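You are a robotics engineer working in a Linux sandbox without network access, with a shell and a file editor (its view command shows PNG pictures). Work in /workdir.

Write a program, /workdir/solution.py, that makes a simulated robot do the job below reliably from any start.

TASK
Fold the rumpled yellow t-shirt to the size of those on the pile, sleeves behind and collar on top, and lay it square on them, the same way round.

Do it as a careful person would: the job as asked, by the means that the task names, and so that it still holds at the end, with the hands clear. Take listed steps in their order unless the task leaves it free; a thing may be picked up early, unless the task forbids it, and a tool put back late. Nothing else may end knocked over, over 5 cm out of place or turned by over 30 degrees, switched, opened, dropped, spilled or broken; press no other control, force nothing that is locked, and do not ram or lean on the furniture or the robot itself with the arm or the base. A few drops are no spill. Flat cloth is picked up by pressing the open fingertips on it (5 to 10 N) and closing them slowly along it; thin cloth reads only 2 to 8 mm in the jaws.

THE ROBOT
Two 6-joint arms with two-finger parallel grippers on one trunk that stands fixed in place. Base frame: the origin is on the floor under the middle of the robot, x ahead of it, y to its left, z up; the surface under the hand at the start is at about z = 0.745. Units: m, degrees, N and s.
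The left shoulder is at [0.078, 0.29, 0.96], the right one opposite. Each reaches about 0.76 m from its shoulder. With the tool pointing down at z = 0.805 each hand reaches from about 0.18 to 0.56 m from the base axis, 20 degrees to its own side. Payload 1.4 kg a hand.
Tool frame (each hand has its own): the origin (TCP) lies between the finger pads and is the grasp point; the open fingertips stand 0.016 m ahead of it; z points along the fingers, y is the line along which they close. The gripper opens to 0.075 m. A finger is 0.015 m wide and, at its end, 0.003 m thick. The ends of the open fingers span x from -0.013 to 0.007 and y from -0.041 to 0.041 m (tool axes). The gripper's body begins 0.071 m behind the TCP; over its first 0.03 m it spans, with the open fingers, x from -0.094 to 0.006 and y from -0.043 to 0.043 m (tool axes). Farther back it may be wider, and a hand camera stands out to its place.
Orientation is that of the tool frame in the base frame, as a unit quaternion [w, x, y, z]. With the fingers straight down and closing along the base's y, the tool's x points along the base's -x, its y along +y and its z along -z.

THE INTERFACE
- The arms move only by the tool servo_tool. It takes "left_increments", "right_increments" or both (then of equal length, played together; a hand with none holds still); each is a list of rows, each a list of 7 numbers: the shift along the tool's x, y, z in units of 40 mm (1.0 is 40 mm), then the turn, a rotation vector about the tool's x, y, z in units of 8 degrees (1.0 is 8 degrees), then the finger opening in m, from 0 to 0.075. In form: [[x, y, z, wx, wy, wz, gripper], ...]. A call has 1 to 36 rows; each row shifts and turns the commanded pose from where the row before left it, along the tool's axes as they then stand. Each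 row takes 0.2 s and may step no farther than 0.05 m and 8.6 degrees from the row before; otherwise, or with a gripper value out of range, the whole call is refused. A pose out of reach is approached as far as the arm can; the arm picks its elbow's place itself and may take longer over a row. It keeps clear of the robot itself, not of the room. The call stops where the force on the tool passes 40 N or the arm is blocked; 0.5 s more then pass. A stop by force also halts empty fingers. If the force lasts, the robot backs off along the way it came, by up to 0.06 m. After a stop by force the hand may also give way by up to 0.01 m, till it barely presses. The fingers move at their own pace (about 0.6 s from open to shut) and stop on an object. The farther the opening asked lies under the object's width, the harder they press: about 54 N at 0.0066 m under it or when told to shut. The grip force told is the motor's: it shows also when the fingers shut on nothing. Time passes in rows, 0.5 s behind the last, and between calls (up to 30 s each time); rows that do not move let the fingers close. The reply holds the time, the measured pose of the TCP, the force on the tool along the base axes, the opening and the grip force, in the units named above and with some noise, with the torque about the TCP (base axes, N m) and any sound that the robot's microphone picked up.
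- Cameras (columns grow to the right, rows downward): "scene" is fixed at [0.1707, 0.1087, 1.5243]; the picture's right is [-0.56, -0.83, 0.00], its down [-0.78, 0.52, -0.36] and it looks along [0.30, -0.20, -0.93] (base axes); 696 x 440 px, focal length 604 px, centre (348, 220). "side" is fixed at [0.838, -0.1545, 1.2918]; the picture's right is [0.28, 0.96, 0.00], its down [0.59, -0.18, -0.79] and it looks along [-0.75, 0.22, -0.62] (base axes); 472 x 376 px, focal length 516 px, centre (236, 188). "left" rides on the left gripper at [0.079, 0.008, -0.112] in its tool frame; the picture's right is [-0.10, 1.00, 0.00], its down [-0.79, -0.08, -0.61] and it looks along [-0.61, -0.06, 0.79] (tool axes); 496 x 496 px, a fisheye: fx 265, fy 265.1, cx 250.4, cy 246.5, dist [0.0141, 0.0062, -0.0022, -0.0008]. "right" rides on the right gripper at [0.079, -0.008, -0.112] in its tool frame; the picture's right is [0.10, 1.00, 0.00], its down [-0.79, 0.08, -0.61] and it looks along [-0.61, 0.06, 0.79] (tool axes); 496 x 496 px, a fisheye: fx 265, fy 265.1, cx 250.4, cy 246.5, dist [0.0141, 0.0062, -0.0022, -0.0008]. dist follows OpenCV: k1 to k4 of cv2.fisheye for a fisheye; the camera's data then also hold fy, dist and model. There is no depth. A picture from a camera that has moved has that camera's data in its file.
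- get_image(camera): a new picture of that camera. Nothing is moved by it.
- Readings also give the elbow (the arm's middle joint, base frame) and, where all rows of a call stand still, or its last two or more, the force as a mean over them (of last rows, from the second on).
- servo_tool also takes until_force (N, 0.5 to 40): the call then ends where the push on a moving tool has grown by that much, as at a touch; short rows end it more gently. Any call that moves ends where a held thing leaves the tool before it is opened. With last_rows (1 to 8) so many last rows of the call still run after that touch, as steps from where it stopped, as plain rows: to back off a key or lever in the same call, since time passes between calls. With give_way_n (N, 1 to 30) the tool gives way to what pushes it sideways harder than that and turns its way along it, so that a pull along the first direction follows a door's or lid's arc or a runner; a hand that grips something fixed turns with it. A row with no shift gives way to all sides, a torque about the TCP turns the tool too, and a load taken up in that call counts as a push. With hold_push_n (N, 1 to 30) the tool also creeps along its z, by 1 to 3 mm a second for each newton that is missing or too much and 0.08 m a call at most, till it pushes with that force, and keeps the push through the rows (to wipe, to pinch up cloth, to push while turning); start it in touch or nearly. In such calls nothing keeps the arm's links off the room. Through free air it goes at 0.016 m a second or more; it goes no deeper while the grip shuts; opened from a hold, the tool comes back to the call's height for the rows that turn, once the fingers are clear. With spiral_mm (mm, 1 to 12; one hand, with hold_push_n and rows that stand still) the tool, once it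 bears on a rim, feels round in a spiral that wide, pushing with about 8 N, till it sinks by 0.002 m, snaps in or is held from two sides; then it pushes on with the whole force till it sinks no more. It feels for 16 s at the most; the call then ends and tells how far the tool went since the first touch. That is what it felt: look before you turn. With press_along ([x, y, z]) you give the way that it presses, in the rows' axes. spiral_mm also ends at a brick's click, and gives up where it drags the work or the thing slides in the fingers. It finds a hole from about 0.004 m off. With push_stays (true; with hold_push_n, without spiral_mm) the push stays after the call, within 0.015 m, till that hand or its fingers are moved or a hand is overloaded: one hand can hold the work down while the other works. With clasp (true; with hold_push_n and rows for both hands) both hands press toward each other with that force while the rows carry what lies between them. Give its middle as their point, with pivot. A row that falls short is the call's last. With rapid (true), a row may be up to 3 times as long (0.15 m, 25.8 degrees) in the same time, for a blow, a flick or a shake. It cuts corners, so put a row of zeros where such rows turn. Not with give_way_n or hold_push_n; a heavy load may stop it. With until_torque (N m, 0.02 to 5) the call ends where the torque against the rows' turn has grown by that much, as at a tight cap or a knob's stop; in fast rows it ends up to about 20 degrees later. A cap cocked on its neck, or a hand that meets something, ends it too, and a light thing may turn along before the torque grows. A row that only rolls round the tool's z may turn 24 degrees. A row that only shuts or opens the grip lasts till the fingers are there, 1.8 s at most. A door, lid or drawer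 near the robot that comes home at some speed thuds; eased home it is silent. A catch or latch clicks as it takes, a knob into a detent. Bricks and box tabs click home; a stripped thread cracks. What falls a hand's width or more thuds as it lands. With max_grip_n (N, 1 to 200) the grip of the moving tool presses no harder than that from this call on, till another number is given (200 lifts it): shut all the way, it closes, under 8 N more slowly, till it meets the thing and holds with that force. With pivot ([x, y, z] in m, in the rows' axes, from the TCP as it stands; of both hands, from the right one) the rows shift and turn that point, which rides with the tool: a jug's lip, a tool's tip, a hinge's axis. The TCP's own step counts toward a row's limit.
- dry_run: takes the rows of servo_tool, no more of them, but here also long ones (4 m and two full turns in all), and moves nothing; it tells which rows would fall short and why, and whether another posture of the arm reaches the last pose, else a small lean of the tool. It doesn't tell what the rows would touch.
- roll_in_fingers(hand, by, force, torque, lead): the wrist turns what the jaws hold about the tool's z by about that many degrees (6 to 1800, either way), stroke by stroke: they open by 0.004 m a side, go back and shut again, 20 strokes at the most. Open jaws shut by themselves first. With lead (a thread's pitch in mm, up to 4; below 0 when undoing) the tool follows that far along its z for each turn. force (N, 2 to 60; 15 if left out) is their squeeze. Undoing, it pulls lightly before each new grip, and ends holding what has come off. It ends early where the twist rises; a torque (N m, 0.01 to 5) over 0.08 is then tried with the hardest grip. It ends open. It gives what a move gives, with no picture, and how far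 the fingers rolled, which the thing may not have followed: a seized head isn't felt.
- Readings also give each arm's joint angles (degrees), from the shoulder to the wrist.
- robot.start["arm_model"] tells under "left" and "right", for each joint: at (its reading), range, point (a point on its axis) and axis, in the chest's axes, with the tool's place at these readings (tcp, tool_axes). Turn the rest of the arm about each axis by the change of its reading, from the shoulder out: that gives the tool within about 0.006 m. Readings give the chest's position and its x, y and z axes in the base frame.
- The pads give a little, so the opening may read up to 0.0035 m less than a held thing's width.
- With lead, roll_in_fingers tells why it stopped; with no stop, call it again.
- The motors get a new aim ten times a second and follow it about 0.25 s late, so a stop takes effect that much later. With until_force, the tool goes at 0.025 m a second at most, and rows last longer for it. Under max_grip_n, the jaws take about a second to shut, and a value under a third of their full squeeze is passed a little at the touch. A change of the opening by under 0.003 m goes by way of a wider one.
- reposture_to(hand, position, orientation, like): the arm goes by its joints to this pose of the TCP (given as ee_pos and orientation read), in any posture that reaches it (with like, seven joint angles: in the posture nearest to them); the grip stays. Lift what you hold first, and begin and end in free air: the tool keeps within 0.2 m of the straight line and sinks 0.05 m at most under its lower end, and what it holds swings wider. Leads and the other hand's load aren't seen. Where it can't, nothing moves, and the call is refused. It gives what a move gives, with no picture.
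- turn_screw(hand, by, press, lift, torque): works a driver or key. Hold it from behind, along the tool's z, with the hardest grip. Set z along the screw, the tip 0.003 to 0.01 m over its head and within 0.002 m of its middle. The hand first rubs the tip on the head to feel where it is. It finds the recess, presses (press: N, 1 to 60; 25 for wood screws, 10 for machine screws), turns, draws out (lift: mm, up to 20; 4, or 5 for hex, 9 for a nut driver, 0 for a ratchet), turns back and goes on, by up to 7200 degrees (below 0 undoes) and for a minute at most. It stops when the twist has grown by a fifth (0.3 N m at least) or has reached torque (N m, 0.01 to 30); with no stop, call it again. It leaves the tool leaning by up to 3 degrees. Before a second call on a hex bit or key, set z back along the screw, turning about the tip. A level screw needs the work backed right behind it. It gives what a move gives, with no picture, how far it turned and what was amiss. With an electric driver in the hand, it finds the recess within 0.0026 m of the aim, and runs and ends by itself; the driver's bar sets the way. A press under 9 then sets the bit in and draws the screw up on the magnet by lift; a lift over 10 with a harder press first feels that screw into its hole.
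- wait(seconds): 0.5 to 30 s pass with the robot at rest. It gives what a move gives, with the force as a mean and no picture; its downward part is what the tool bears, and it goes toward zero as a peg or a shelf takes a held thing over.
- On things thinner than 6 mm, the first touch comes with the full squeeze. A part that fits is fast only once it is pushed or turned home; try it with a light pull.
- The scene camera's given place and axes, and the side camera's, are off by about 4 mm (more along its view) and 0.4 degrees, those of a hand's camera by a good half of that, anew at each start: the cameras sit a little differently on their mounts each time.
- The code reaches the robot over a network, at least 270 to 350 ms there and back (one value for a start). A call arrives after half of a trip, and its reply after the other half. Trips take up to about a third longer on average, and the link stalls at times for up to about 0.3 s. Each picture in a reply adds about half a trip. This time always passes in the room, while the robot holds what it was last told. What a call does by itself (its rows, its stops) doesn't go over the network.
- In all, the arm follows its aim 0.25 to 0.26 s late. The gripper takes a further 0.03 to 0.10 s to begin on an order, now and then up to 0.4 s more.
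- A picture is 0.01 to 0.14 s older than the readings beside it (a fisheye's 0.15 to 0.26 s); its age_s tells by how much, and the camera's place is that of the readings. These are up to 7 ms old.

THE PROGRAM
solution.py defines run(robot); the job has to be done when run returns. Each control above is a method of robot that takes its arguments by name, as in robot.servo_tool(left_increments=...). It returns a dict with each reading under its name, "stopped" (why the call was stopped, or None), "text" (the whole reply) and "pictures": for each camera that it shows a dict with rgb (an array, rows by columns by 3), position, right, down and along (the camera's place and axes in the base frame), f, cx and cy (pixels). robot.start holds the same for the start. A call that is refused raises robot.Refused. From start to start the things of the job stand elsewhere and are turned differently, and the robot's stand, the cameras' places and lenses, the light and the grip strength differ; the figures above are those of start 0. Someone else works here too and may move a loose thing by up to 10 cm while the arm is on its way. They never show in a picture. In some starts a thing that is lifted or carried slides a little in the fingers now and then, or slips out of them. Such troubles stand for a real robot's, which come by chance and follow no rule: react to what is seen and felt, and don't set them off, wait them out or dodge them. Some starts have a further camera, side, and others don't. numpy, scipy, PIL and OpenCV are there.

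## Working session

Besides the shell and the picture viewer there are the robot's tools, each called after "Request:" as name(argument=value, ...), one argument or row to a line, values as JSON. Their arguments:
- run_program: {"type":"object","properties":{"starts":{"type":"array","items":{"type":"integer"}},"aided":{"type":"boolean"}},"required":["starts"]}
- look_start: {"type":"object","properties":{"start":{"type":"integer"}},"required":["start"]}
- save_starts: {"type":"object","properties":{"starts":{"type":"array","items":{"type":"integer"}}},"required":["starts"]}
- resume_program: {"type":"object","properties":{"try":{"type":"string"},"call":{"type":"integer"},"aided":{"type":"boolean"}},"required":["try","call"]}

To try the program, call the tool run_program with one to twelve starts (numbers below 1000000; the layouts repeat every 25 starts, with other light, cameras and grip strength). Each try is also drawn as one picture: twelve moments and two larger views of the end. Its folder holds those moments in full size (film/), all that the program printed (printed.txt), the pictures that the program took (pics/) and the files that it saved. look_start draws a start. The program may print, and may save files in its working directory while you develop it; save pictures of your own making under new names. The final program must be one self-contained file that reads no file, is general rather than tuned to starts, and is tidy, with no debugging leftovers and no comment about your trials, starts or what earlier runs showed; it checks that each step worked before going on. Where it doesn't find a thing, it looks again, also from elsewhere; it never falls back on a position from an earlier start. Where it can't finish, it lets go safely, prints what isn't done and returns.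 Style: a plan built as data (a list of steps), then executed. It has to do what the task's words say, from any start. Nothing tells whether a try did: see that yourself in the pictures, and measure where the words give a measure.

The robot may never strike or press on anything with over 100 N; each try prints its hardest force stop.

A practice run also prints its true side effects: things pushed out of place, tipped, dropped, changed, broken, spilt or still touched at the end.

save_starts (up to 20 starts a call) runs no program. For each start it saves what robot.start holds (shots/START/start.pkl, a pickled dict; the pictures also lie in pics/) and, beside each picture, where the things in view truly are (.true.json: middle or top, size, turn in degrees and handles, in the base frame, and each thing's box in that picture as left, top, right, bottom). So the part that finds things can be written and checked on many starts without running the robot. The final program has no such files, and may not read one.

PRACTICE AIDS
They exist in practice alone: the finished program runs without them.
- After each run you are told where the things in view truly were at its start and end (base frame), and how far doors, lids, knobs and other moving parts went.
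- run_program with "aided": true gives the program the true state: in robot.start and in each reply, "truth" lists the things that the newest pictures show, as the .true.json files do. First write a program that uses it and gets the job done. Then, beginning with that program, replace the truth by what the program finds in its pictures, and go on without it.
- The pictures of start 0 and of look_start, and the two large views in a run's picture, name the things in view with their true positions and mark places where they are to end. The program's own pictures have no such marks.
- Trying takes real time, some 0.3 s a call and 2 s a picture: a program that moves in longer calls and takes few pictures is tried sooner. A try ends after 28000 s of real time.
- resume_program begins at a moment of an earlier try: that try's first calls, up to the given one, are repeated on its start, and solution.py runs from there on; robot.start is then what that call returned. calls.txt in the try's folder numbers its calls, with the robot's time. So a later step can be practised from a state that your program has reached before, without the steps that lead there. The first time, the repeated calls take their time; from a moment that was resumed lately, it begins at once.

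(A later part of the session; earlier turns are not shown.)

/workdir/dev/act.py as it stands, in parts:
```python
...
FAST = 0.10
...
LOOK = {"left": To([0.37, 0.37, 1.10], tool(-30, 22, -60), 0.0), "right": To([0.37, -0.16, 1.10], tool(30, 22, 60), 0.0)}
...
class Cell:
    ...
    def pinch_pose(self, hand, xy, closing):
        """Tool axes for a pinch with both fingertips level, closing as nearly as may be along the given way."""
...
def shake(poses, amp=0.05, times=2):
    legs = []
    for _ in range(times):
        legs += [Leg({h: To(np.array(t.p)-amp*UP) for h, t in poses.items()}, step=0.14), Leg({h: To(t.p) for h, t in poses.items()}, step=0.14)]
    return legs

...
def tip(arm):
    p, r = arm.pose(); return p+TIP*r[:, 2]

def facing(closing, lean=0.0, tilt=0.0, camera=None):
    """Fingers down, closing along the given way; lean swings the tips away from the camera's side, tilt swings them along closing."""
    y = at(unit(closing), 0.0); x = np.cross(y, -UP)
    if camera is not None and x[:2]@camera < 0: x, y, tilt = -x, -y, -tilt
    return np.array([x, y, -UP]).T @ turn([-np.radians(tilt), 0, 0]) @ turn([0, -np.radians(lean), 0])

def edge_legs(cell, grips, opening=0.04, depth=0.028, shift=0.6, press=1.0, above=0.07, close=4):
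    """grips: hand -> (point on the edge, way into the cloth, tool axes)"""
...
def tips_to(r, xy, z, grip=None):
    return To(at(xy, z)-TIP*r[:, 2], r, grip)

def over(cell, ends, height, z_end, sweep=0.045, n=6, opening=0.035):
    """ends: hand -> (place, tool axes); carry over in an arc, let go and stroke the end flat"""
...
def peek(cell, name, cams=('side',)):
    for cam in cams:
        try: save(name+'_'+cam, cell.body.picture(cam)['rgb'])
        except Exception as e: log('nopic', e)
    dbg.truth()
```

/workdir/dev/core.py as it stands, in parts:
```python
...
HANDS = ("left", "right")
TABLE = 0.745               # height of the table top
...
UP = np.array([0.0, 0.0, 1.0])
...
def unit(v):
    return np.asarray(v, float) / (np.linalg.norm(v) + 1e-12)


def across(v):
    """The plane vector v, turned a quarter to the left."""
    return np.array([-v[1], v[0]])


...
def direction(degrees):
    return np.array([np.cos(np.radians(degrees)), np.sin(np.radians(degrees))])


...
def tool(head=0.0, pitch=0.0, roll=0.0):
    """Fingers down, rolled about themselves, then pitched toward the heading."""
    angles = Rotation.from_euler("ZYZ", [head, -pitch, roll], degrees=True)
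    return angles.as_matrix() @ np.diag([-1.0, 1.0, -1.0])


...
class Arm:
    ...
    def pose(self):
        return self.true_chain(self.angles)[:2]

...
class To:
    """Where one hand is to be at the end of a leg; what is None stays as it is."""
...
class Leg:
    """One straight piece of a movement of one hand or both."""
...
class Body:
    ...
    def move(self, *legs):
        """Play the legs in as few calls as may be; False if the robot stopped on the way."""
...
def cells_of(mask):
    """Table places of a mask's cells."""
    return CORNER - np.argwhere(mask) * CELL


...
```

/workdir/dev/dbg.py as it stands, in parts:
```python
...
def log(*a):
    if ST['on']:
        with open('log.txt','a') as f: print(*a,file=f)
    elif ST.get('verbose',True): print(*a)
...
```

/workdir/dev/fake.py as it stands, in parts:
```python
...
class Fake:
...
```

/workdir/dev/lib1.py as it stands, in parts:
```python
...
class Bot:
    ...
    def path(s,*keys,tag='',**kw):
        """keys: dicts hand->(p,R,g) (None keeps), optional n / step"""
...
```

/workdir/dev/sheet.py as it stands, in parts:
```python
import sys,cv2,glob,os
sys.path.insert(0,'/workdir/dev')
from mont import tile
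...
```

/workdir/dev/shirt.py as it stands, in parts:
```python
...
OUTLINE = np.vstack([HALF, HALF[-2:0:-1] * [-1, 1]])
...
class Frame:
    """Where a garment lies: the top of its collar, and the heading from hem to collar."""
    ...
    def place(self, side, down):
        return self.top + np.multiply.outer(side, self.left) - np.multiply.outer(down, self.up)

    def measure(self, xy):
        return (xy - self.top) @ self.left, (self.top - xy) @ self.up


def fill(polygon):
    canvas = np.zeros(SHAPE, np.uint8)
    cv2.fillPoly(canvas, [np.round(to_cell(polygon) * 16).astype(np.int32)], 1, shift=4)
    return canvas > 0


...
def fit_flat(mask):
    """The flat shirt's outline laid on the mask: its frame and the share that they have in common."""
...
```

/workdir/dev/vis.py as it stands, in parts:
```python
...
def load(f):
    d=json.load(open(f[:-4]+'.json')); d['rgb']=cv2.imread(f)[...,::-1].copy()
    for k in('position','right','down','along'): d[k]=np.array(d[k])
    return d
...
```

```bash
cd /workdir; grep -v -E " pic |saved" runs/013_start26/log.txt | cut -c1-240 ; COLS=4 SC=1.35 BOX="(90,370,110,470)" python3 dev/surv.py 013 26
```

```text
#48 [22s cpu0.7 t=136.5] n=13 | l [0.556, 0.272, 0.759] e[10, 0, 16] F[5, 1, 6] w2.2 | r [0.564, -0.014, 0.763] e[13, 7, 23] F[6, 2, 5] w3.4
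#49 [81s cpu1.0 t=144.8] n=36 | l [0.222, 0.278, 0.827] e[-3, -1, -2] F[0, 0, -3] w35.5 | r [0.224, -0.022, 0.824] e[-1, -3, -5] F[0, 0, -3] w35.0
#50 [84s cpu1.0 t=145.9] n=1 | l [0.224, 0.278, 0.854] e[-1, -1, -2] F[1, 1, -3] w35.5 | r [0.225, -0.022, 0.851] e[0, -3, -4] F[-1, -1, -2] w35.0
#51 [86s cpu1.1 t=147.6] n=4 | l [0.369, 0.37, 1.099] e[-1, 0, -1] F[-4, -4, -5] w0.0 | r [0.37, -0.159, 1.099] e[0, 1, -1] F[-5, -1, -5] w0.0
   truth [[0.265, 0.279, 0.753], [0.238, -0.01, 0.765], [0.555, -0.145, 0.749], [0.598, 0.322, 0.755]] neck [0.658, 0.085, 0.747] open 0.96 top 0.772
fit Frame(top=array([0.66973358, 0.08936834]), head=np.float64(-5.59638870569961)) 0.9487103787004482
#55 [112s cpu1.6 t=154.0] n=15 | l [0.294, 0.266, 0.761] e[4, -1, 10] F[-1, 2, 12] w2.9 | r [0.267, -0.008, 0.762] e[4, 3, 14] F[-1, -4, 8] w2.9
#56 [135s cpu1.7 t=157.3] n=21 | l [0.276, 0.14, 0.776] e[0, 0, 0] F[-2, 1, 1] w35.3
   TXT ['left hand out of reach, approached as far as the arm can: row 12 (row 12: the arm would meet the other arm; short by 0.008 m and 0.0 degrees)']
#57 [145s cpu1.8 t=158.5] n=21 | r [0.267, -0.008, 0.762] e[0, 0, 0] F[-1, -3, 8] w2.9
   TXT ['right hand out of reach, approached as far as the arm can: row 1 (row 1: the arm would meet the other arm; short by 0.034 m and 0.0 degrees)']
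#58 [164s cpu1.9 t=160.8] n=7 | l [0.368, 0.367, 1.101] e[-2, -3, 1] F[-4, -2, -4] w0.0 | r [0.367, -0.153, 1.082] e[-3, 7, -18] F[-2, -2, -5] w2.9
   truth [[0.356, -0.199, 0.785], [0.355, -0.173, 1.062], [0.376, -0.15, 0.764], [0.321, 0.089, 0.756]] neck [0.532, -0.045, 0.751] open 0.35 top 1.079
#62 [212s cpu2.3 t=166.4] n=14 | l [0.553, 0.313, 0.758] e[5, 6, 14] F[1, 1, 4] w0.0 | r [0.51, -0.101, 0.76] e[2, -1, 17] F[-5, -4, 9] w5.3
#63 [273s cpu2.5 t=172.8] n=27 | l [0.372, 0.37, 1.1] e[2, 0, 0] F[2, 0, 1] w0.0
#64 [333s cpu2.7 t=178.9] n=25 | r [0.365, -0.156, 1.081] e[-5, 4, -19] F[-2, -1, -2] w0.0
#65 [335s cpu2.7 t=179.9] n=1 | l [0.372, 0.371, 1.1] e[2, 1, 0] F[3, 0, 3] w0.0 | r [0.365, -0.157, 1.081] e[-5, 3, -19] F[-2, -1, -2] w0.0
   truth [[0.326, -0.185, 0.755], [0.482, -0.164, 0.78], [0.503, -0.002, 0.746], [0.321, 0.106, 0.754]] neck [0.561, 0.106, 0.748] open 0.42 top 0.8
   truth [[0.326, -0.185, 0.755], [0.482, -0.164, 0.78], [0.503, -0.002, 0.746], [0.321, 0.106, 0.754]] neck [0.561, 0.106, 0.748] open 0.42 top 0.8
strip -0.12095963793616668 0.35101113148078494
#70 [357s cpu3.1 t=185.6] n=14 | l [0.333, 0.063, 0.766] e[0, 0, 0] F[3, -2, -1] w21.1 | r [0.326, -0.059, 0.762] e[0, 0, 0] F[0, 0, -1] w33.8
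   TXT ['stopped in row 12 (right hand): the force on the tool passed its limit at 40 N (the readings are from after the stop); the commanded pose is now the measured one']
#71 [379s cpu3.2 t=188.1] n=8 | l [0.466, 0.117, 0.913] e[-5, 3, 1] F[-7, 0, -2] w4.3 | r [0.457, -0.017, 0.91] e[-3, 0, -3] F[-7, -3, -1] w2.2
   truth [[0.41, -0.086, 0.797], [0.481, -0.169, 0.769], [0.504, 0.0, 0.746], [0.457, 0.138, 0.899]] neck [0.558, 0.101, 0.747] open 0.28 top 0.916
#73 [418s cpu3.4 t=193.1] n=16 | l [0.668, 0.189, 0.865] e[2, 1, 13] F[-11, 1, 0] w35.5 | r [0.653, 0.042, 0.843] e[1, 0, -4] F[0, 1, 0] w35.3
#74 [424s cpu3.5 t=195.4] n=5 | l [0.38, 0.372, 1.102] e[10, 2, 2] F[6, 1, 4] w0.0 | r [0.37, -0.162, 1.095] e[0, -2, -5] F[2, 2, 5] w0.0
   truth [[0.512, -0.049, 0.791], [0.465, -0.156, 0.757], [0.516, 0.013, 0.746], [0.633, 0.184, 0.76]] neck [0.575, 0.102, 0.747] open 0.31 top 0.807
   truth [[0.512, -0.049, 0.791], [0.465, -0.156, 0.757], [0.516, 0.013, 0.746], [0.633, 0.184, 0.76]] neck [0.575, 0.102, 0.747] open 0.31 top 0.807
package -0.13736646170534553 0.23438011514837764 0.36338991205925464 0.19507633152198844
#79 [445s cpu3.8 t=201.0] n=13 | r [0.433, -0.031, 0.764] e[0, 0, 0] F[1, 1, 0] w13.2
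   TXT ['stopped in row 12 (right hand): the force on the tool passed its limit at 40 N (the readings are from after the stop); the commanded pose is now the measured one']
#80 [465s cpu3.9 t=203.5] n=8 | r [0.465, -0.035, 1.036] e[0, -1, 2] F[-8, -6, -7] w1.4
   truth [[0.479, -0.047, 0.876], [0.481, -0.084, 0.876], [0.508, 0.013, 0.746], [0.634, 0.18, 0.759]] neck [0.574, 0.099, 0.747] open 0.24 top 1.024
#84 [512s cpu4.1 t=210.6] n=22 | r [0.514, -0.243, 1.02] e[0, 2, -6] F[6, 0, 2] w1.2
   truth [[0.497, -0.224, 0.85], [0.501, -0.237, 0.856], [0.474, -0.104, 0.746], [0.61, 0.043, 0.757]] neck [0.557, -0.031, 0.746] open 0.27 top 1.011
#87 [550s cpu4.2 t=215.1] n=13 | r [0.329, -0.302, 0.815] e[2, 0, 0] F[4, 0, -1] w1.2
   truth [[0.47, -0.256, 0.793], [0.45, -0.256, 0.798], [0.469, -0.109, 0.746], [0.608, -0.028, 0.756]] neck [0.552, -0.044, 0.747] open 0.32 top 0.819
#89 [572s cpu4.2 t=217.7] n=6 | r [0.288, -0.313, 0.902] e[-1, 0, -4] F[0, 2, -3] w60.2
#90 [575s cpu4.3 t=220.4] n=9 | l [0.366, 0.368, 1.101] e[-4, -2, 1] F[1, 1, 0] w0.0 | r [0.369, -0.16, 1.098] e[-1, 0, -2] F[-4, -2, -6] w0.0
   truth [[0.475, -0.256, 0.797], [0.455, -0.258, 0.801], [0.469, -0.109, 0.746], [0.61, -0.021, 0.756]] neck [0.552, -0.044, 0.747] open 0.33 top 0.819
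   truth [[0.475, -0.256, 0.797], [0.455, -0.258, 0.801], [0.469, -0.109, 0.746], [0.61, -0.021, 0.756]] neck [0.552, -0.044, 0.747] open 0.33 top 0.819
```

View /workdir/pics/v.jpg

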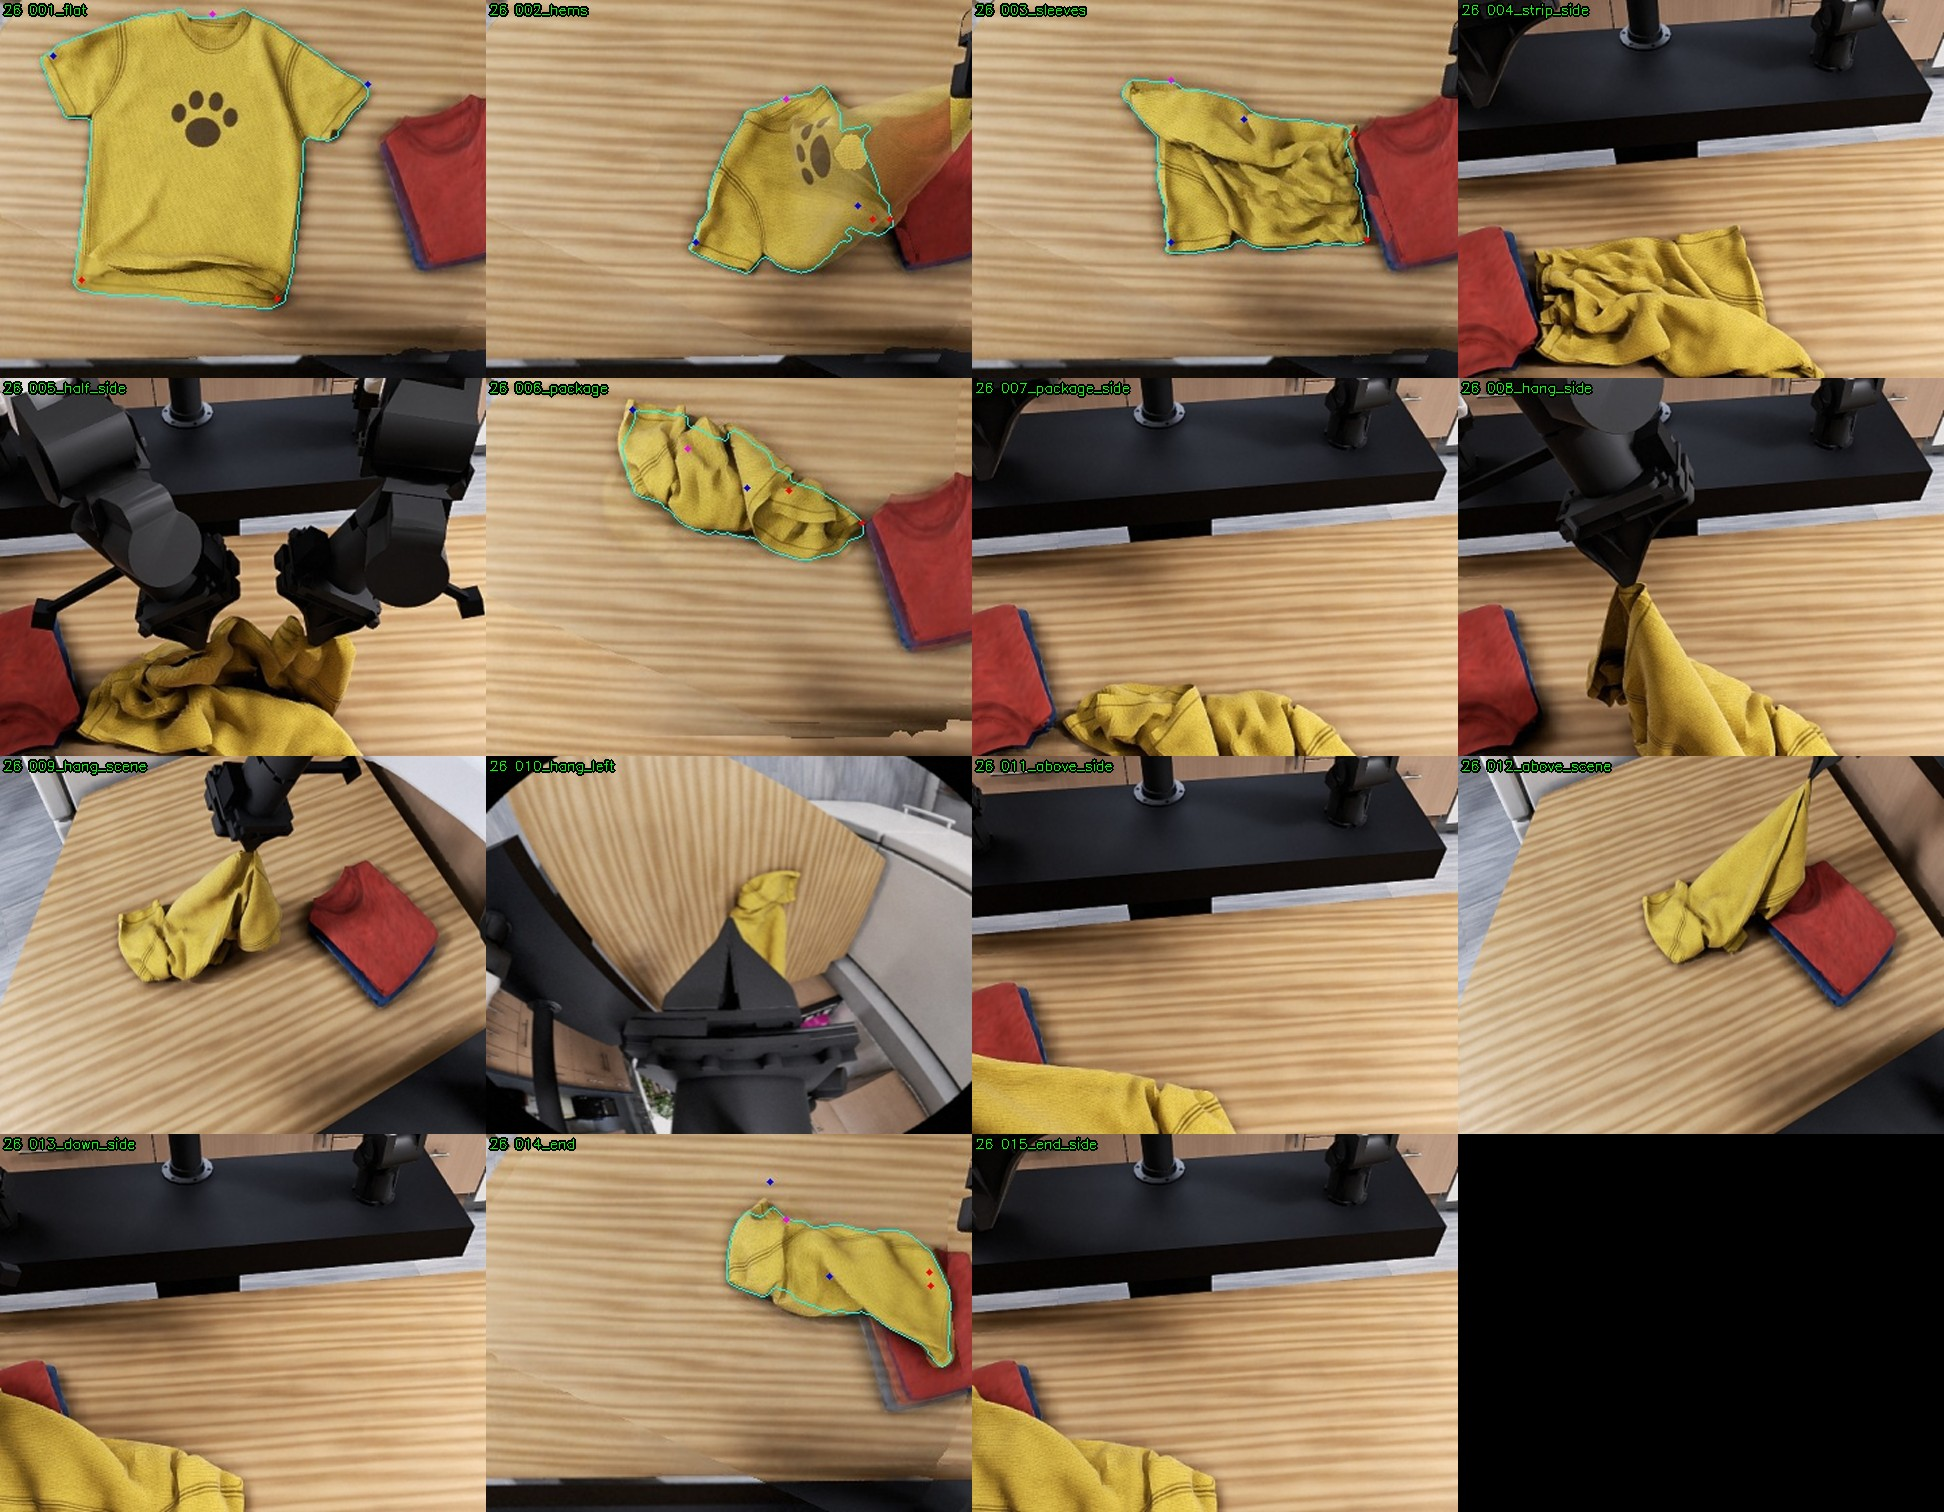

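```bash
cd /workdir; cat > solution.py <<'E'
import sys,os
sys.path.insert(0,'/workdir/dev')
from act import *
from shirt import *
S=dict(zip(HANDS,(1,-1))); X=np.array([1.0,0]); Y=np.array([0,1.0])
def run(robot):
    try: go(robot)
    except AssertionError: log('ABORT')
def go(robot):
    c=Cell(robot,('008_start26',47))
    def mv(*legs): assert c.move(*legs)
    R=lambda h,lean,tilt=0,cl=X: facing(cl,lean,tilt,S[h]*across(cl))
    mv(*edge_legs(c,{'left':(np.array([0.564,0.288]),unit([-1,-1]),tool(-45,20)),'right':(np.array([0.571,-0.033]),unit([-1,1]),tool(45,30))},depth=0.04,opening=0.05))
    peek(c,'grip',HANDS)
    P={h:c.arms[h].pose()[0] for h in HANDS}; w=0.28; yc=0.13
    both=lambda x,z,lean,tilt,t=0:{h:tips_to(R(h,lean,tilt,direction(-s*t)),[x,yc+s*w/2],z) for h,s in S.items()}
    high=both(0.62,1.19,15,75)
    mv(Leg({h:To(P[h]+0.08*UP) for h in HANDS},0.06),Leg(high,0.07),*shake(high,0.06),Leg(both(0.70,1.16,15,85),rows=2),Leg(both(0.70,1.15,15,85)),
           Leg(both(0.32,0.775,15,5,20),0.05),Leg(both(0.25,0.757,10,0,20),0.025),
           Leg({h:To(t.p,t.r,0.035) for h,t in both(0.243,0.76,10,0,20).items()},rows=3),Leg(both(0.23,0.76,10,0,20),0.02),Leg(both(0.23,0.84,10,0,20)))
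    views,mask=c.survey('flat')
    f,iou=fit_flat(mask); log('fit',f,iou)
    T=lambda h,xy: c.pinch_pose(h,xy,f.left)[1]
    back={}
    for h,s in S.items():
        mv(Leg(back,FAST) if False else Leg({}),*edge_legs(c,{h:(f.place(s*0.16,0.395),-s*f.left,T(h,f.place(s*0.15,0.395)))}))
        e=f.place(s*0.058,0.395)
        mv(*over(c,{h:(e,T(h,e))},0.033,TABLE+0.012),Leg({h:LOOK[h]},FAST))
    views,mask=c.survey('hems')
    mv(*edge_legs(c,{h:(f.place(s*0.225,0.14),-s*f.left,T(h,f.place(s*0.215,0.14))) for h,s in S.items()}))
    for h,s in S.items():
        e=f.place(s*-0.003,0.14)
        mv(*over(c,{h:(e,T(h,e))},0.08,TABLE+(0.014 if s>0 else 0.02),sweep=0.05),Leg({h:LOOK[h]},FAST))
    views,mask=c.survey('sleeves'); peek(c,'strip')
    side,down=f.measure(cells_of(mask)); end=np.percentile(down[abs(side)<0.07],99.5); edge=np.percentile(side[down>end-0.05],[99,1]); log('strip',edge,end)
    assert abs(edge[0]-edge[1]-0.19)<0.04
    mv(*edge_legs(c,{h:(f.place(e,end),unit(f.up-s*f.left),tool(f.head-s*130,27)) for (h,s),e in zip(S.items(),edge)},depth=0.042,opening=0.055,shift=0.4))
    peek(c,'grip',HANDS)
    legs=over(c,{h:(f.place(s*0.075,0.06),tool(f.head-s*55,35)) for h,s in S.items()},0.14,TABLE+0.028,n=8,sweep=0.035)
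    mv(*legs[:4]); peek(c,'half'); mv(*legs[4:])
    views,mask=c.survey('package'); peek(c,'package')
    side,down=f.measure(cells_of(mask)); end=np.percentile(down,99.5); mid=np.mean(side[down>end-0.05]); log('package',mid,end,np.ptp(side),np.ptp(down))
    mv(*edge_legs(c,{'right':(f.place(mid,end),f.up,R('right',25,15,f.up))},depth=0.045,opening=0.06,close=5,shift=0.3,press=0.8))
    peek(c,'grip',('right','side'))
    p=tip(c.arms['right'])
    mv(Leg({'right':tips_to(R('right',25,20,f.up),p[:2]+0.02*f.up,0.85)}),Leg({'right':tips_to(R('right',25,10,f.up),p[:2]+0.03*f.up,1.02)}))
    peek(c,'hang',('side','scene','left'))
    pile=dbg.ST['pile']; g=Frame(np.array(pile['centre'][:2])+0.1145*direction(pile['yaw']+90),pile['yaw']+90)
    Rp=lambda tilt: facing(-g.up,0,tilt,g.left)
    mv(Leg({'right':tips_to(Rp(-15),g.place(0,0.0),1.02)},0.04),Leg({'right':tips_to(Rp(-15),g.place(0,0.0),1.01)},rows=2))
    peek(c,'above',('scene',))
    mv(Leg({'right':tips_to(Rp(-15),g.place(0,0.16),0.83)},0.025),Leg({'right':tips_to(Rp(-15),g.place(0,0.195),0.80)},0.02))
    peek(c,'down',('scene',))
    mv(Leg({'right':tips_to(Rp(-15),g.place(0,0.205),0.805,0.06)},rows=3),Leg({'right':tips_to(Rp(-15),g.place(0,0.235),0.89)}))
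    views,mask=c.survey('end',z=0.80); peek(c,'end',('scene',))
E
cd dev; cat > ft.py <<'E'
import sys;sys.path.insert(0,'..')
from fake import *
import dbg,pickle,solution,act
from shirt import *
f=Fake(26)
arms,_,_=pickle.load(open('../runs/008_start26/s047.pkl','rb'))
for h in HANDS: f.arms[h].command,f.arms[h].goal=arms[h].command,arms[h].goal
def survey(self,name='',before=(),**k):
    self.move(*before,Leg(act.LOOK,act.FAST)); fr=Frame(np.array([0.655,0.13]),0.0)
    L={'sleeves':0.425,'package':0.225}.get(name)
    return None,fill(fr.place(*(OUTLINE if L is None else np.array([(0.095,0),(0.095,L),(-0.095,L),(-0.095,0)])).T))
act.Cell.survey=survey; solution.peek=lambda *a:None
solution.run(f)
E
python3 ft.py | grep -v "TXT \[''\]" | cut -c1-150
```

```text
#48 [0s cpu1.0 t=3.5] n=13 | l [0.539, 0.271, 0.742] e[0, 0, 0] F[0, 0, 1] w4.0 | r [0.544, -0.017, 0.74] e[0, 0, 0] F[-1, 0, 0] w4.0
#49 [1s cpu1.5 t=11.5] n=36 | l [0.231, 0.273, 0.816] e[0, 0, 0] F[0, 0, 1] w35.0 | r [0.231, -0.013, 0.816] e[0, 0, 0] F[-1, 0, 0] w35.0
#50 [1s cpu1.5 t=12.6] n=1 | l [0.231, 0.273, 0.856] e[0, 0, 0] F[0, 0, 1] w35.0 | r [0.231, -0.013, 0.856] e[0, 0, 0] F[-1, 0, 0] w35.0
#51 [1s cpu1.6 t=14.2] n=4 | l [0.37, 0.37, 1.1] e[0, 0, 0] F[0, 0, 1] w4.0 | r [0.37, -0.16, 1.1] e[0, 0, 0] F[-1, 0, 0] w4.0
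fit Frame(top=array([0.65433695, 0.12980032]), head=np.float64(0.0037665335304382097)) 1.0
#52 [1s cpu1.8 t=18.2] n=16 | l [0.259, 0.27, 0.751] e[0, 0, 0] F[0, 0, 1] w4.0
#53 [1s cpu1.9 t=23.3] n=21 | l [0.37, 0.37, 1.1] e[0, 0, 0] F[0, 0, 1] w4.0
#54 [1s cpu2.0 t=27.4] n=16 | r [0.259, -0.01, 0.748] e[0, 0, 0] F[-1, 0, 0] w4.0
#55 [1s cpu2.2 t=32.2] n=20 | r [0.37, -0.16, 1.1] e[0, 0, 0] F[-1, 0, 0] w4.0
#56 [1s cpu2.2 t=33.2] n=1 | l [0.37, 0.37, 1.1] e[0, 0, 0] F[0, 0, 1] w4.0 | r [0.37, -0.16, 1.1] e[0, 0, 0] F[-1, 0, 0] w4.0
#57 [2s cpu2.5 t=36.9] n=14 | l [0.514, 0.335, 0.745] e[0, 0, 0] F[0, 0, 1] w4.0 | r [0.511, -0.075, 0.743] e[0, 0, 0] F[-1, 0, 0] w4.0
#58 [2s cpu2.8 t=43.1] n=27 | l [0.37, 0.37, 1.1] e[0, 0, 0] F[0, 0, 1] w4.0
#59 [2s cpu3.1 t=49.0] n=25 | r [0.37, -0.16, 1.1] e[0, 0, 0] F[-1, 0, 0] w4.0
#60 [2s cpu3.1 t=50.0] n=1 | l [0.37, 0.37, 1.1] e[0, 0, 0] F[0, 0, 1] w4.0 | r [0.37, -0.16, 1.1] e[0, 0, 0] F[-1, 0, 0] w4.0
strip [ 0.09396472 -0.09577254] 0.4223409428069779
#61 [3s cpu3.2 t=53.5] n=13 | l [0.255, 0.211, 0.749] e[0, 0, 0] F[0, 0, 1] w4.0 | r [0.255, 0.047, 0.745] e[0, 0, 0] F[-1, 0, 0] w4.0
#62 [3s cpu3.4 t=56.1] n=9 | l [0.422, 0.213, 0.913] e[0, 0, 0] F[0, 0, 1] w4.0 | r [0.422, 0.045, 0.913] e[0, 0, 0] F[-1, 0, 0] w4.0
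#63 [3s cpu3.8 t=60.0] n=15 | l [0.642, 0.212, 0.856] e[0, 0, 0] F[0, 0, 1] w35.0 | r [0.642, 0.048, 0.856] e[0, 0, 0] F[-1, 0, 0] w35.0
#64 [3s cpu3.8 t=61.9] n=5 | l [0.37, 0.37, 1.1] e[0, 0, 0] F[0, 0, 1] w4.0 | r [0.37, -0.16, 1.1] e[0, 0, 0] F[-1, 0, 0] w4.0
package -0.0017057196261899435 0.22433611935017836 0.1900147249936176 0.22401248981416225
#65 [3s cpu4.0 t=65.5] n=14 | r [0.451, 0.121, 0.744] e[0, 0, 0] F[-1, 0, 0] w4.0
#66 [3s cpu4.1 t=68.2] n=9 | r [0.482, 0.121, 1.034] e[0, 0, 0] F[-1, 0, 0] w4.0
#67 [4s cpu4.4 t=73.6] n=23 | r [0.514, -0.245, 1.025] e[0, 0, 0] F[-1, 0, 0] w4.0
#68 [4s cpu4.5 t=77.1] n=13 | r [0.327, -0.302, 0.815] e[0, 0, 0] F[-1, 0, 0] w4.0
#69 [4s cpu4.5 t=79.1] n=6 | r [0.289, -0.313, 0.905] e[0, 0, 0] F[-1, 0, 0] w60.0
#70 [4s cpu4.6 t=81.8] n=9 | l [0.37, 0.37, 1.1] e[0, 0, 0] F[0, 0, 1] w4.0 | r [0.37, -0.16, 1.1] e[0, 0, 0] F[-1, 0, 0] w4.0
```

Request:
resume_program(
  try="008_start26",
  call=47,
  aided=true,
)

```text
start 26: the program ran to its end; ended at 236 s after 53 calls; force stops 0; side effects: none; picture: runs/014_start26/film.png
truly, at the start (base frame, m): small yellow t-shirt middle [0.386, 0.139, 0.779], its own corners (two of the hem, then the upper outer ends) [[0.377, 0.102, 0.747], [0.364, 0.159, 0.747], [0.374, 0.238, 0.746], [0.441, 0.103, 0.746]], the middle of its top edge [0.38, 0.17, 0.803], 19% lying open; folded red t-shirt middle [0.408, -0.277, 0.776], turned -73.0 degrees; folded blue t-shirt middle [0.406, -0.27, 0.755], turned -75.0 degrees
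truly, at the end (base frame, m): small yellow t-shirt middle [0.398, -0.272, 0.807], its own corners (two of the hem, then the upper outer ends) [[0.504, -0.279, 0.788], [0.416, -0.221, 0.788], [0.406, -0.291, 0.793], [0.381, -0.237, 0.822]], the middle of its top edge [0.481, -0.213, 0.799], 24% lying open; folded red t-shirt middle [0.408, -0.277, 0.776], turned -73.0 degrees; folded blue t-shirt middle [0.406, -0.27, 0.755], turned -75.0 degrees
```

```bash
cd /workdir; grep -v -E " pic |saved" runs/014_start26/log.txt | cut -c1-240 ; COLS=4 SC=1.3 BOX="(80,370,110,470)" python3 dev/surv.py 014 26
```

```text
#48 [17s cpu0.7 t=136.3] n=13 | l [0.552, 0.272, 0.76] e[14, 1, 18] F[2, 2, 6] w1.9 | r [0.561, -0.009, 0.763] e[17, 8, 23] F[3, 2, 4] w2.9
   truth [[0.558, 0.273, 0.757], [0.568, -0.01, 0.747], [0.262, -0.108, 0.746], [0.263, 0.335, 0.758]] neck [0.36, 0.11, 0.758] open 0.74 top 0.779
#51 [85s cpu1.2 t=145.8] n=36 | l [0.229, 0.273, 0.813] e[-2, 0, -2] F[1, 0, -3] w35.3 | r [0.23, -0.015, 0.813] e[-1, -3, -3] F[1, 1, -3] w34.6
#52 [91s cpu1.2 t=146.9] n=1 | l [0.233, 0.272, 0.855] e[2, -1, -1] F[1, 1, -2] w35.3 | r [0.23, -0.016, 0.853] e[0, -3, -3] F[0, 0, -2] w34.6
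#53 [93s cpu1.2 t=148.6] n=4 | l [0.371, 0.372, 1.1] e[1, 2, 0] F[-3, -1, -4] w0.0 | r [0.369, -0.159, 1.103] e[-1, 1, 3] F[-3, -1, -4] w0.0
   truth [[0.26, 0.277, 0.763], [0.251, -0.015, 0.756], [0.578, -0.139, 0.751], [0.605, 0.333, 0.753]] neck [0.673, 0.098, 0.748] open 0.97 top 0.768
fit Frame(top=array([0.67934563, 0.10491459]), head=np.float64(-2.8316187413539353)) 0.956293939960972
#57 [118s cpu1.6 t=155.0] n=16 | l [0.297, 0.264, 0.761] e[6, -1, 10] F[-1, 2, 12] w2.9
#58 [146s cpu1.6 t=160.1] n=21 | l [0.37, 0.37, 1.097] e[0, 0, -3] F[-3, -2, -5] w0.0
#59 [160s cpu1.7 t=164.3] n=16 | r [0.282, -0.014, 0.762] e[4, 1, 13] F[-1, -5, 6] w2.6
#60 [191s cpu1.9 t=169.3] n=20 | r [0.373, -0.159, 1.096] e[3, 1, -4] F[-4, -1, -4] w0.0
#61 [193s cpu1.9 t=170.4] n=1 | l [0.371, 0.37, 1.097] e[1, 0, -3] F[-1, -1, -2] w0.0 | r [0.373, -0.159, 1.097] e[3, 1, -3] F[-2, 0, -3] w0.0
   truth [[0.259, 0.16, 0.756], [0.26, 0.077, 0.757], [0.548, -0.126, 0.751], [0.566, 0.334, 0.753]] neck [0.667, 0.103, 0.747] open 0.8 top 0.773
#65 [210s cpu2.4 t=176.1] n=14 | l [0.554, 0.32, 0.759] e[7, 4, 15] F[6, 1, 5] w3.6 | r [0.533, -0.093, 0.762] e[7, 0, 19] F[-7, -3, 5] w3.4
#66 [257s cpu2.6 t=182.5] n=27 | l [0.375, 0.367, 1.101] e[5, -3, 1] F[2, -1, 1] w0.0
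#67 [295s cpu2.8 t=188.9] n=25 | r [0.371, -0.162, 1.099] e[1, -2, -1] F[-2, 0, -4] w0.0
#68 [297s cpu2.8 t=189.9] n=1 | l [0.375, 0.368, 1.101] e[5, -2, 1] F[2, 1, 3] w0.0 | r [0.371, -0.163, 1.1] e[1, -3, 0] F[-2, 0, -2] w0.0
   truth [[0.261, 0.159, 0.756], [0.268, 0.079, 0.754], [0.555, 0.137, 0.78], [0.543, 0.076, 0.761]] neck [0.665, 0.103, 0.747] open 0.57 top 0.78
   truth [[0.261, 0.159, 0.756], [0.268, 0.079, 0.754], [0.555, 0.137, 0.78], [0.543, 0.076, 0.761]] neck [0.665, 0.103, 0.747] open 0.57 top 0.78
strip [ 0.09359177 -0.10431864] 0.43254167291789264
#73 [322s cpu3.2 t=196.5] n=13 | l [0.29, 0.196, 0.763] e[16, -10, 14] F[-2, 1, 16] w4.3 | r [0.275, 0.047, 0.764] e[10, 14, 18] F[-1, -2, 8] w3.8
   truth [[0.265, 0.16, 0.761], [0.264, 0.084, 0.757], [0.554, 0.136, 0.779], [0.542, 0.075, 0.761]] neck [0.665, 0.103, 0.747] open 0.54 top 0.779
#76 [352s cpu3.3 t=200.3] n=9 | l [0.456, 0.193, 0.912] e[1, -1, -1] F[-8, 1, -2] w4.3 | r [0.442, 0.036, 0.917] e[-1, 1, 4] F[-8, -6, -2] w3.8
   truth [[0.453, 0.139, 0.92], [0.459, 0.075, 0.907], [0.554, 0.136, 0.779], [0.542, 0.075, 0.761]] neck [0.665, 0.103, 0.747] open 0.33 top 0.926
#78 [392s cpu3.6 t=204.9] n=15 | l [0.675, 0.188, 0.857] e[4, -1, 1] F[-3, 0, 3] w35.3 | r [0.652, 0.017, 0.816] e[-11, -6, -40] F[-1, 0, -4] w35.0
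#79 [396s cpu3.7 t=207.2] n=5 | l [0.371, 0.372, 1.099] e[1, 2, -1] F[2, 0, 0] w0.0 | r [0.37, -0.159, 1.104] e[0, 1, 4] F[-3, -3, -4] w0.0
   truth [[0.676, 0.158, 0.755], [0.653, 0.037, 0.764], [0.566, 0.133, 0.774], [0.555, 0.075, 0.76]] neck [0.674, 0.118, 0.747] open 0.29 top 0.79
   truth [[0.676, 0.158, 0.755], [0.653, 0.037, 0.764], [0.566, 0.133, 0.774], [0.555, 0.075, 0.76]] neck [0.674, 0.118, 0.747] open 0.29 top 0.79
package -0.0050136224848912865 0.21312821247537744 0.22635111396110036 0.22477028341272334
#84 [420s cpu4.1 t=213.3] n=14 | r [0.493, 0.11, 0.767] e[6, 7, 23] F[-5, -5, 5] w8.9
   truth [[0.674, 0.159, 0.757], [0.649, 0.037, 0.765], [0.559, 0.136, 0.768], [0.553, 0.078, 0.759]] neck [0.673, 0.117, 0.747] open 0.27 top 0.79
#87 [451s cpu4.2 t=217.2] n=9 | r [0.522, 0.106, 1.023] e[-2, -2, -11] F[-4, -3, -2] w8.4
   truth [[0.508, 0.187, 0.82], [0.547, 0.086, 0.821], [0.551, 0.155, 0.955], [0.529, 0.099, 0.935]] neck [0.539, 0.157, 0.823] open 0.11 top 1.038
#91 [511s cpu4.5 t=224.5] n=23 | r [0.515, -0.243, 1.02] e[1, 2, -6] F[5, -1, 2] w5.3
   truth [[0.499, -0.267, 0.79], [0.452, -0.196, 0.834], [0.49, -0.252, 0.934], [0.504, -0.195, 0.948]] neck [0.531, -0.193, 0.825] open 0.11 top 1.034
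#93 [550s cpu4.6 t=228.5] n=13 | r [0.338, -0.3, 0.819] e[11, 2, 4] F[3, 1, 3] w5.5
   truth [[0.504, -0.279, 0.788], [0.416, -0.221, 0.788], [0.406, -0.29, 0.793], [0.377, -0.239, 0.821]] neck [0.485, -0.213, 0.816] open 0.23 top 0.847
#95 [578s cpu4.7 t=231.1] n=6 | r [0.286, -0.312, 0.901] e[-3, 2, -4] F[1, 1, -1] w60.0
#96 [581s cpu4.7 t=233.8] n=9 | l [0.37, 0.372, 1.099] e[0, 2, -1] F[3, 1, 2] w0.0 | r [0.368, -0.159, 1.1] e[-2, 1, 0] F[-3, -3, -6] w0.0
   truth [[0.504, -0.279, 0.788], [0.416, -0.221, 0.788], [0.406, -0.291, 0.793], [0.381, -0.237, 0.822]] neck [0.481, -0.213, 0.799] open 0.24 top 0.845
   truth [[0.504, -0.279, 0.788], [0.416, -0.221, 0.788], [0.406, -0.291, 0.793], [0.381, -0.237, 0.822]] neck [0.481, -0.213, 0.799] open 0.24 top 0.845
```

View /workdir/pics/v.jpg

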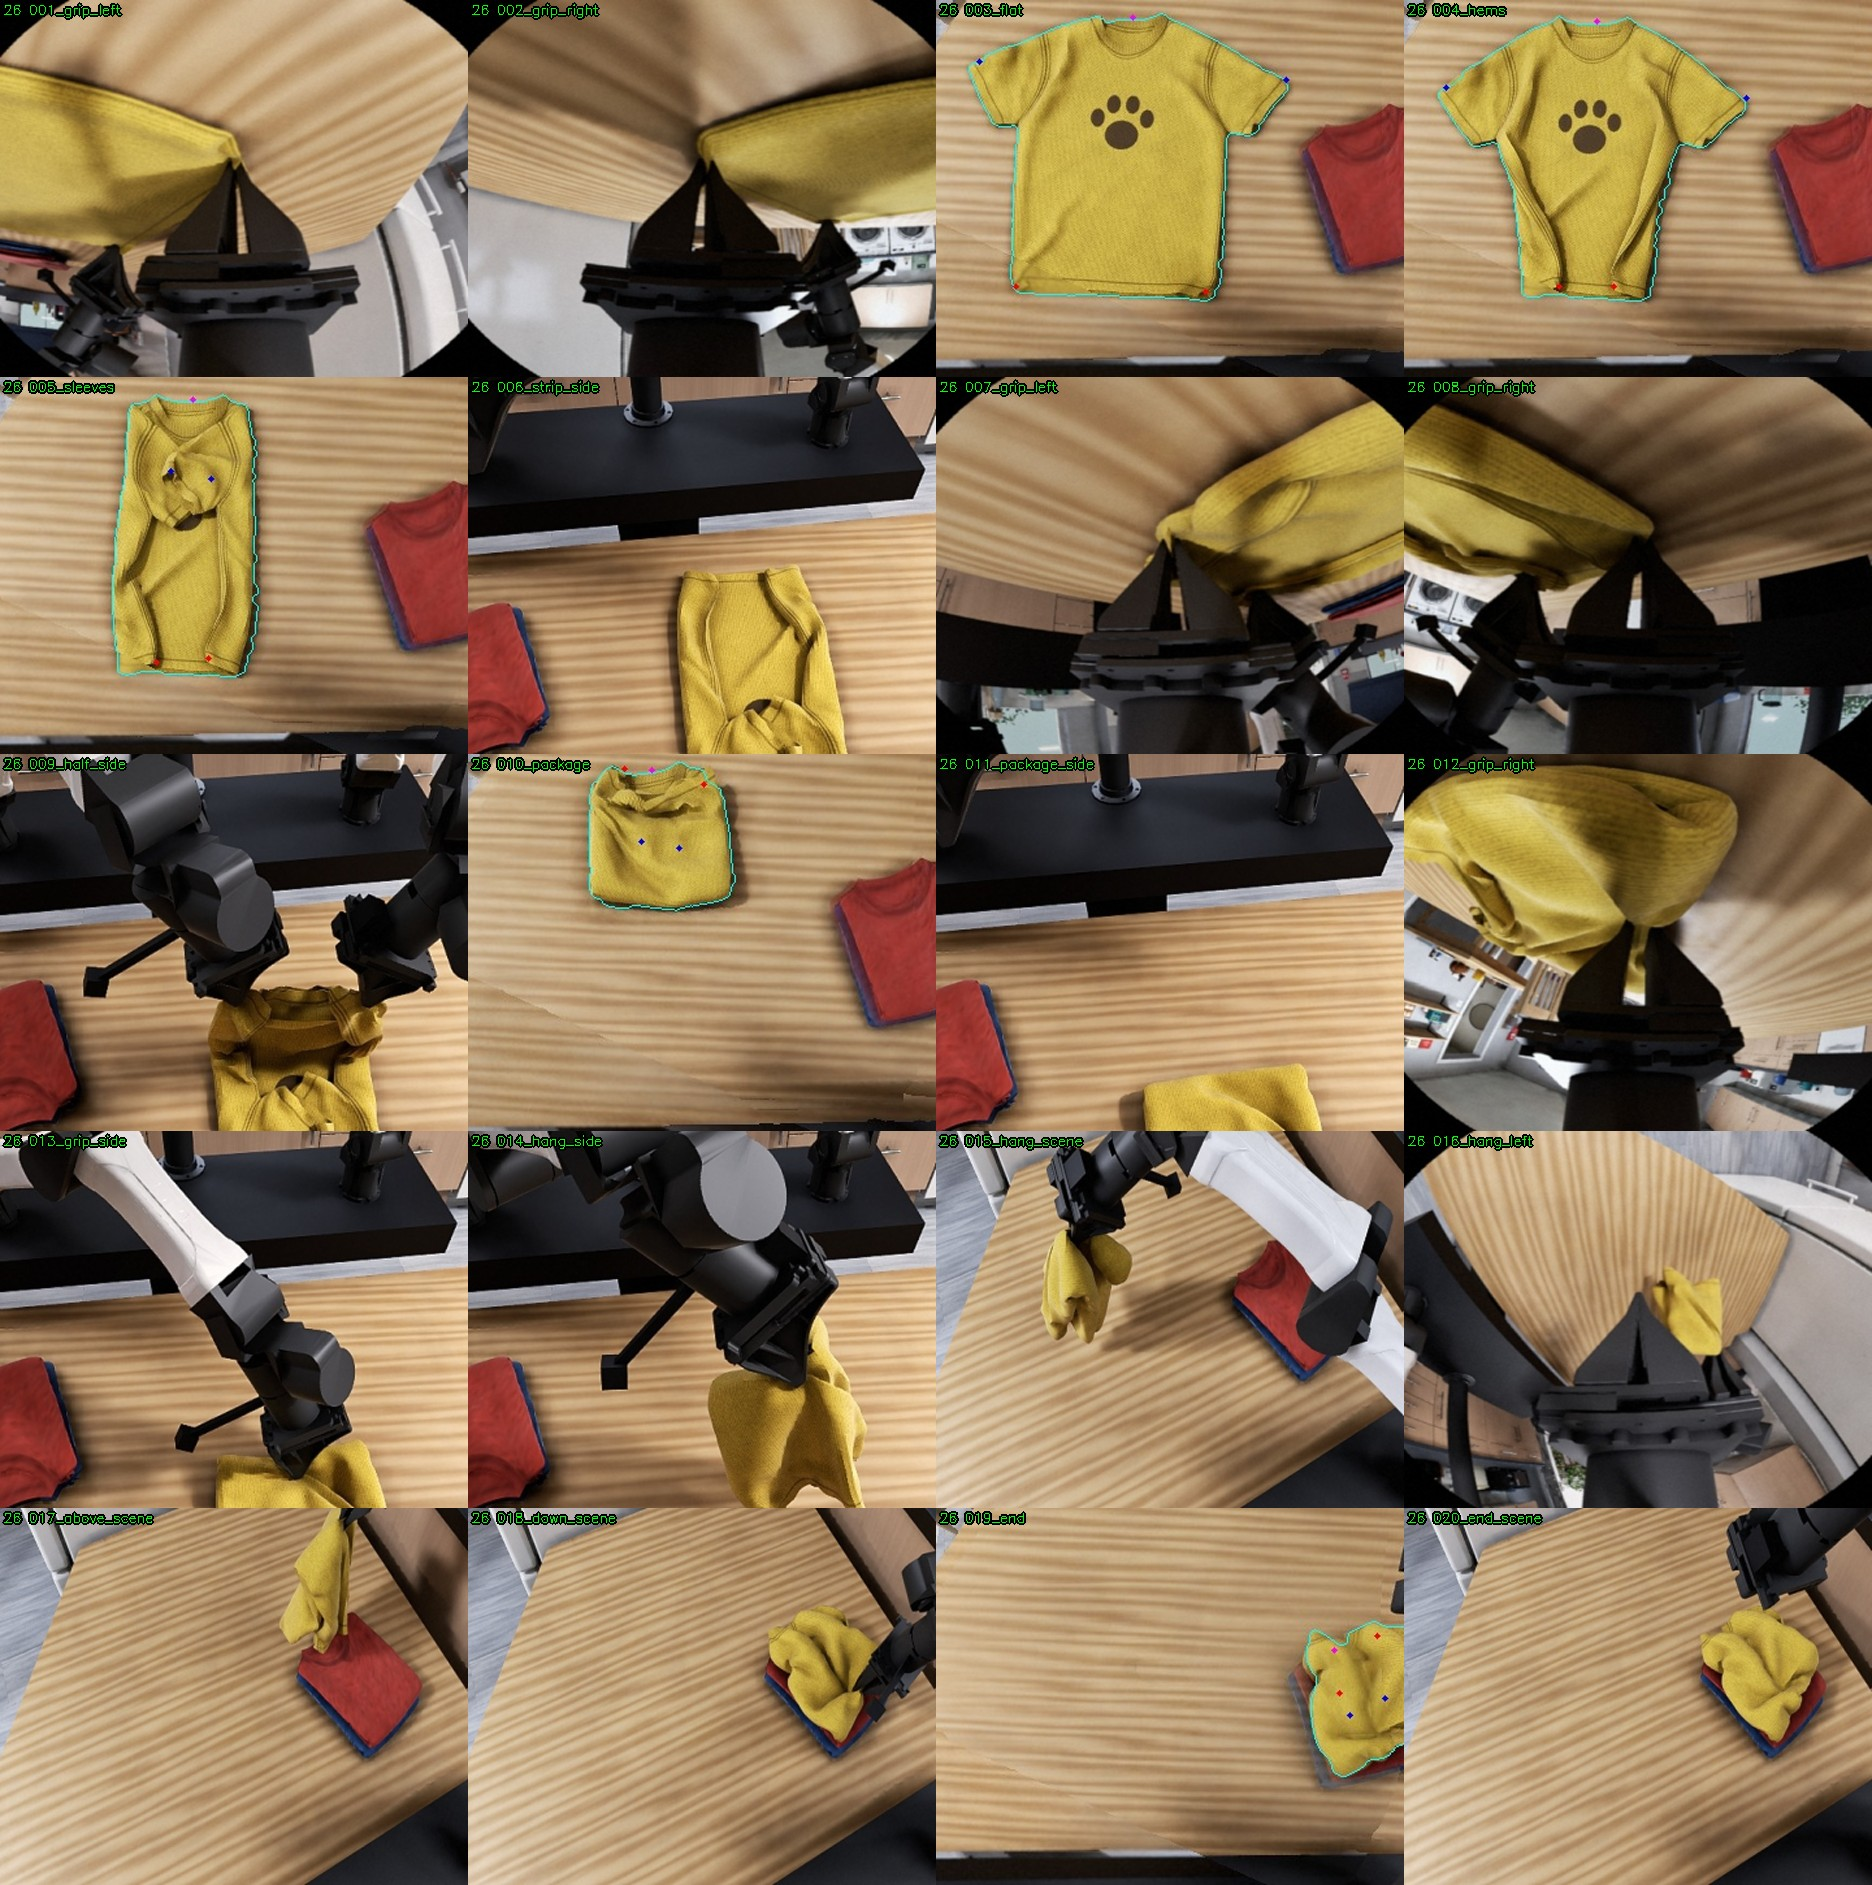

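```bash
cd /workdir; python3 - <<'E'
import cv2,glob,numpy as np,pickle
d='runs/014_start26/'
ims=[cv2.resize(cv2.imread(glob.glob(d+f'd{n:03d}*')[0])[80:320,170:340],None,fx=3,fy=3,interpolation=cv2.INTER_CUBIC) for n in (4,5,10)]
b=[cv2.resize(cv2.imread(glob.glob(d+f'd{n:03d}*')[0]),(510,450)) for n in (9,7,8)]
cv2.imwrite('pics/v.jpg',np.vstack([np.hstack(ims),np.hstack(b)]))
E
```

```text
(no output)
```

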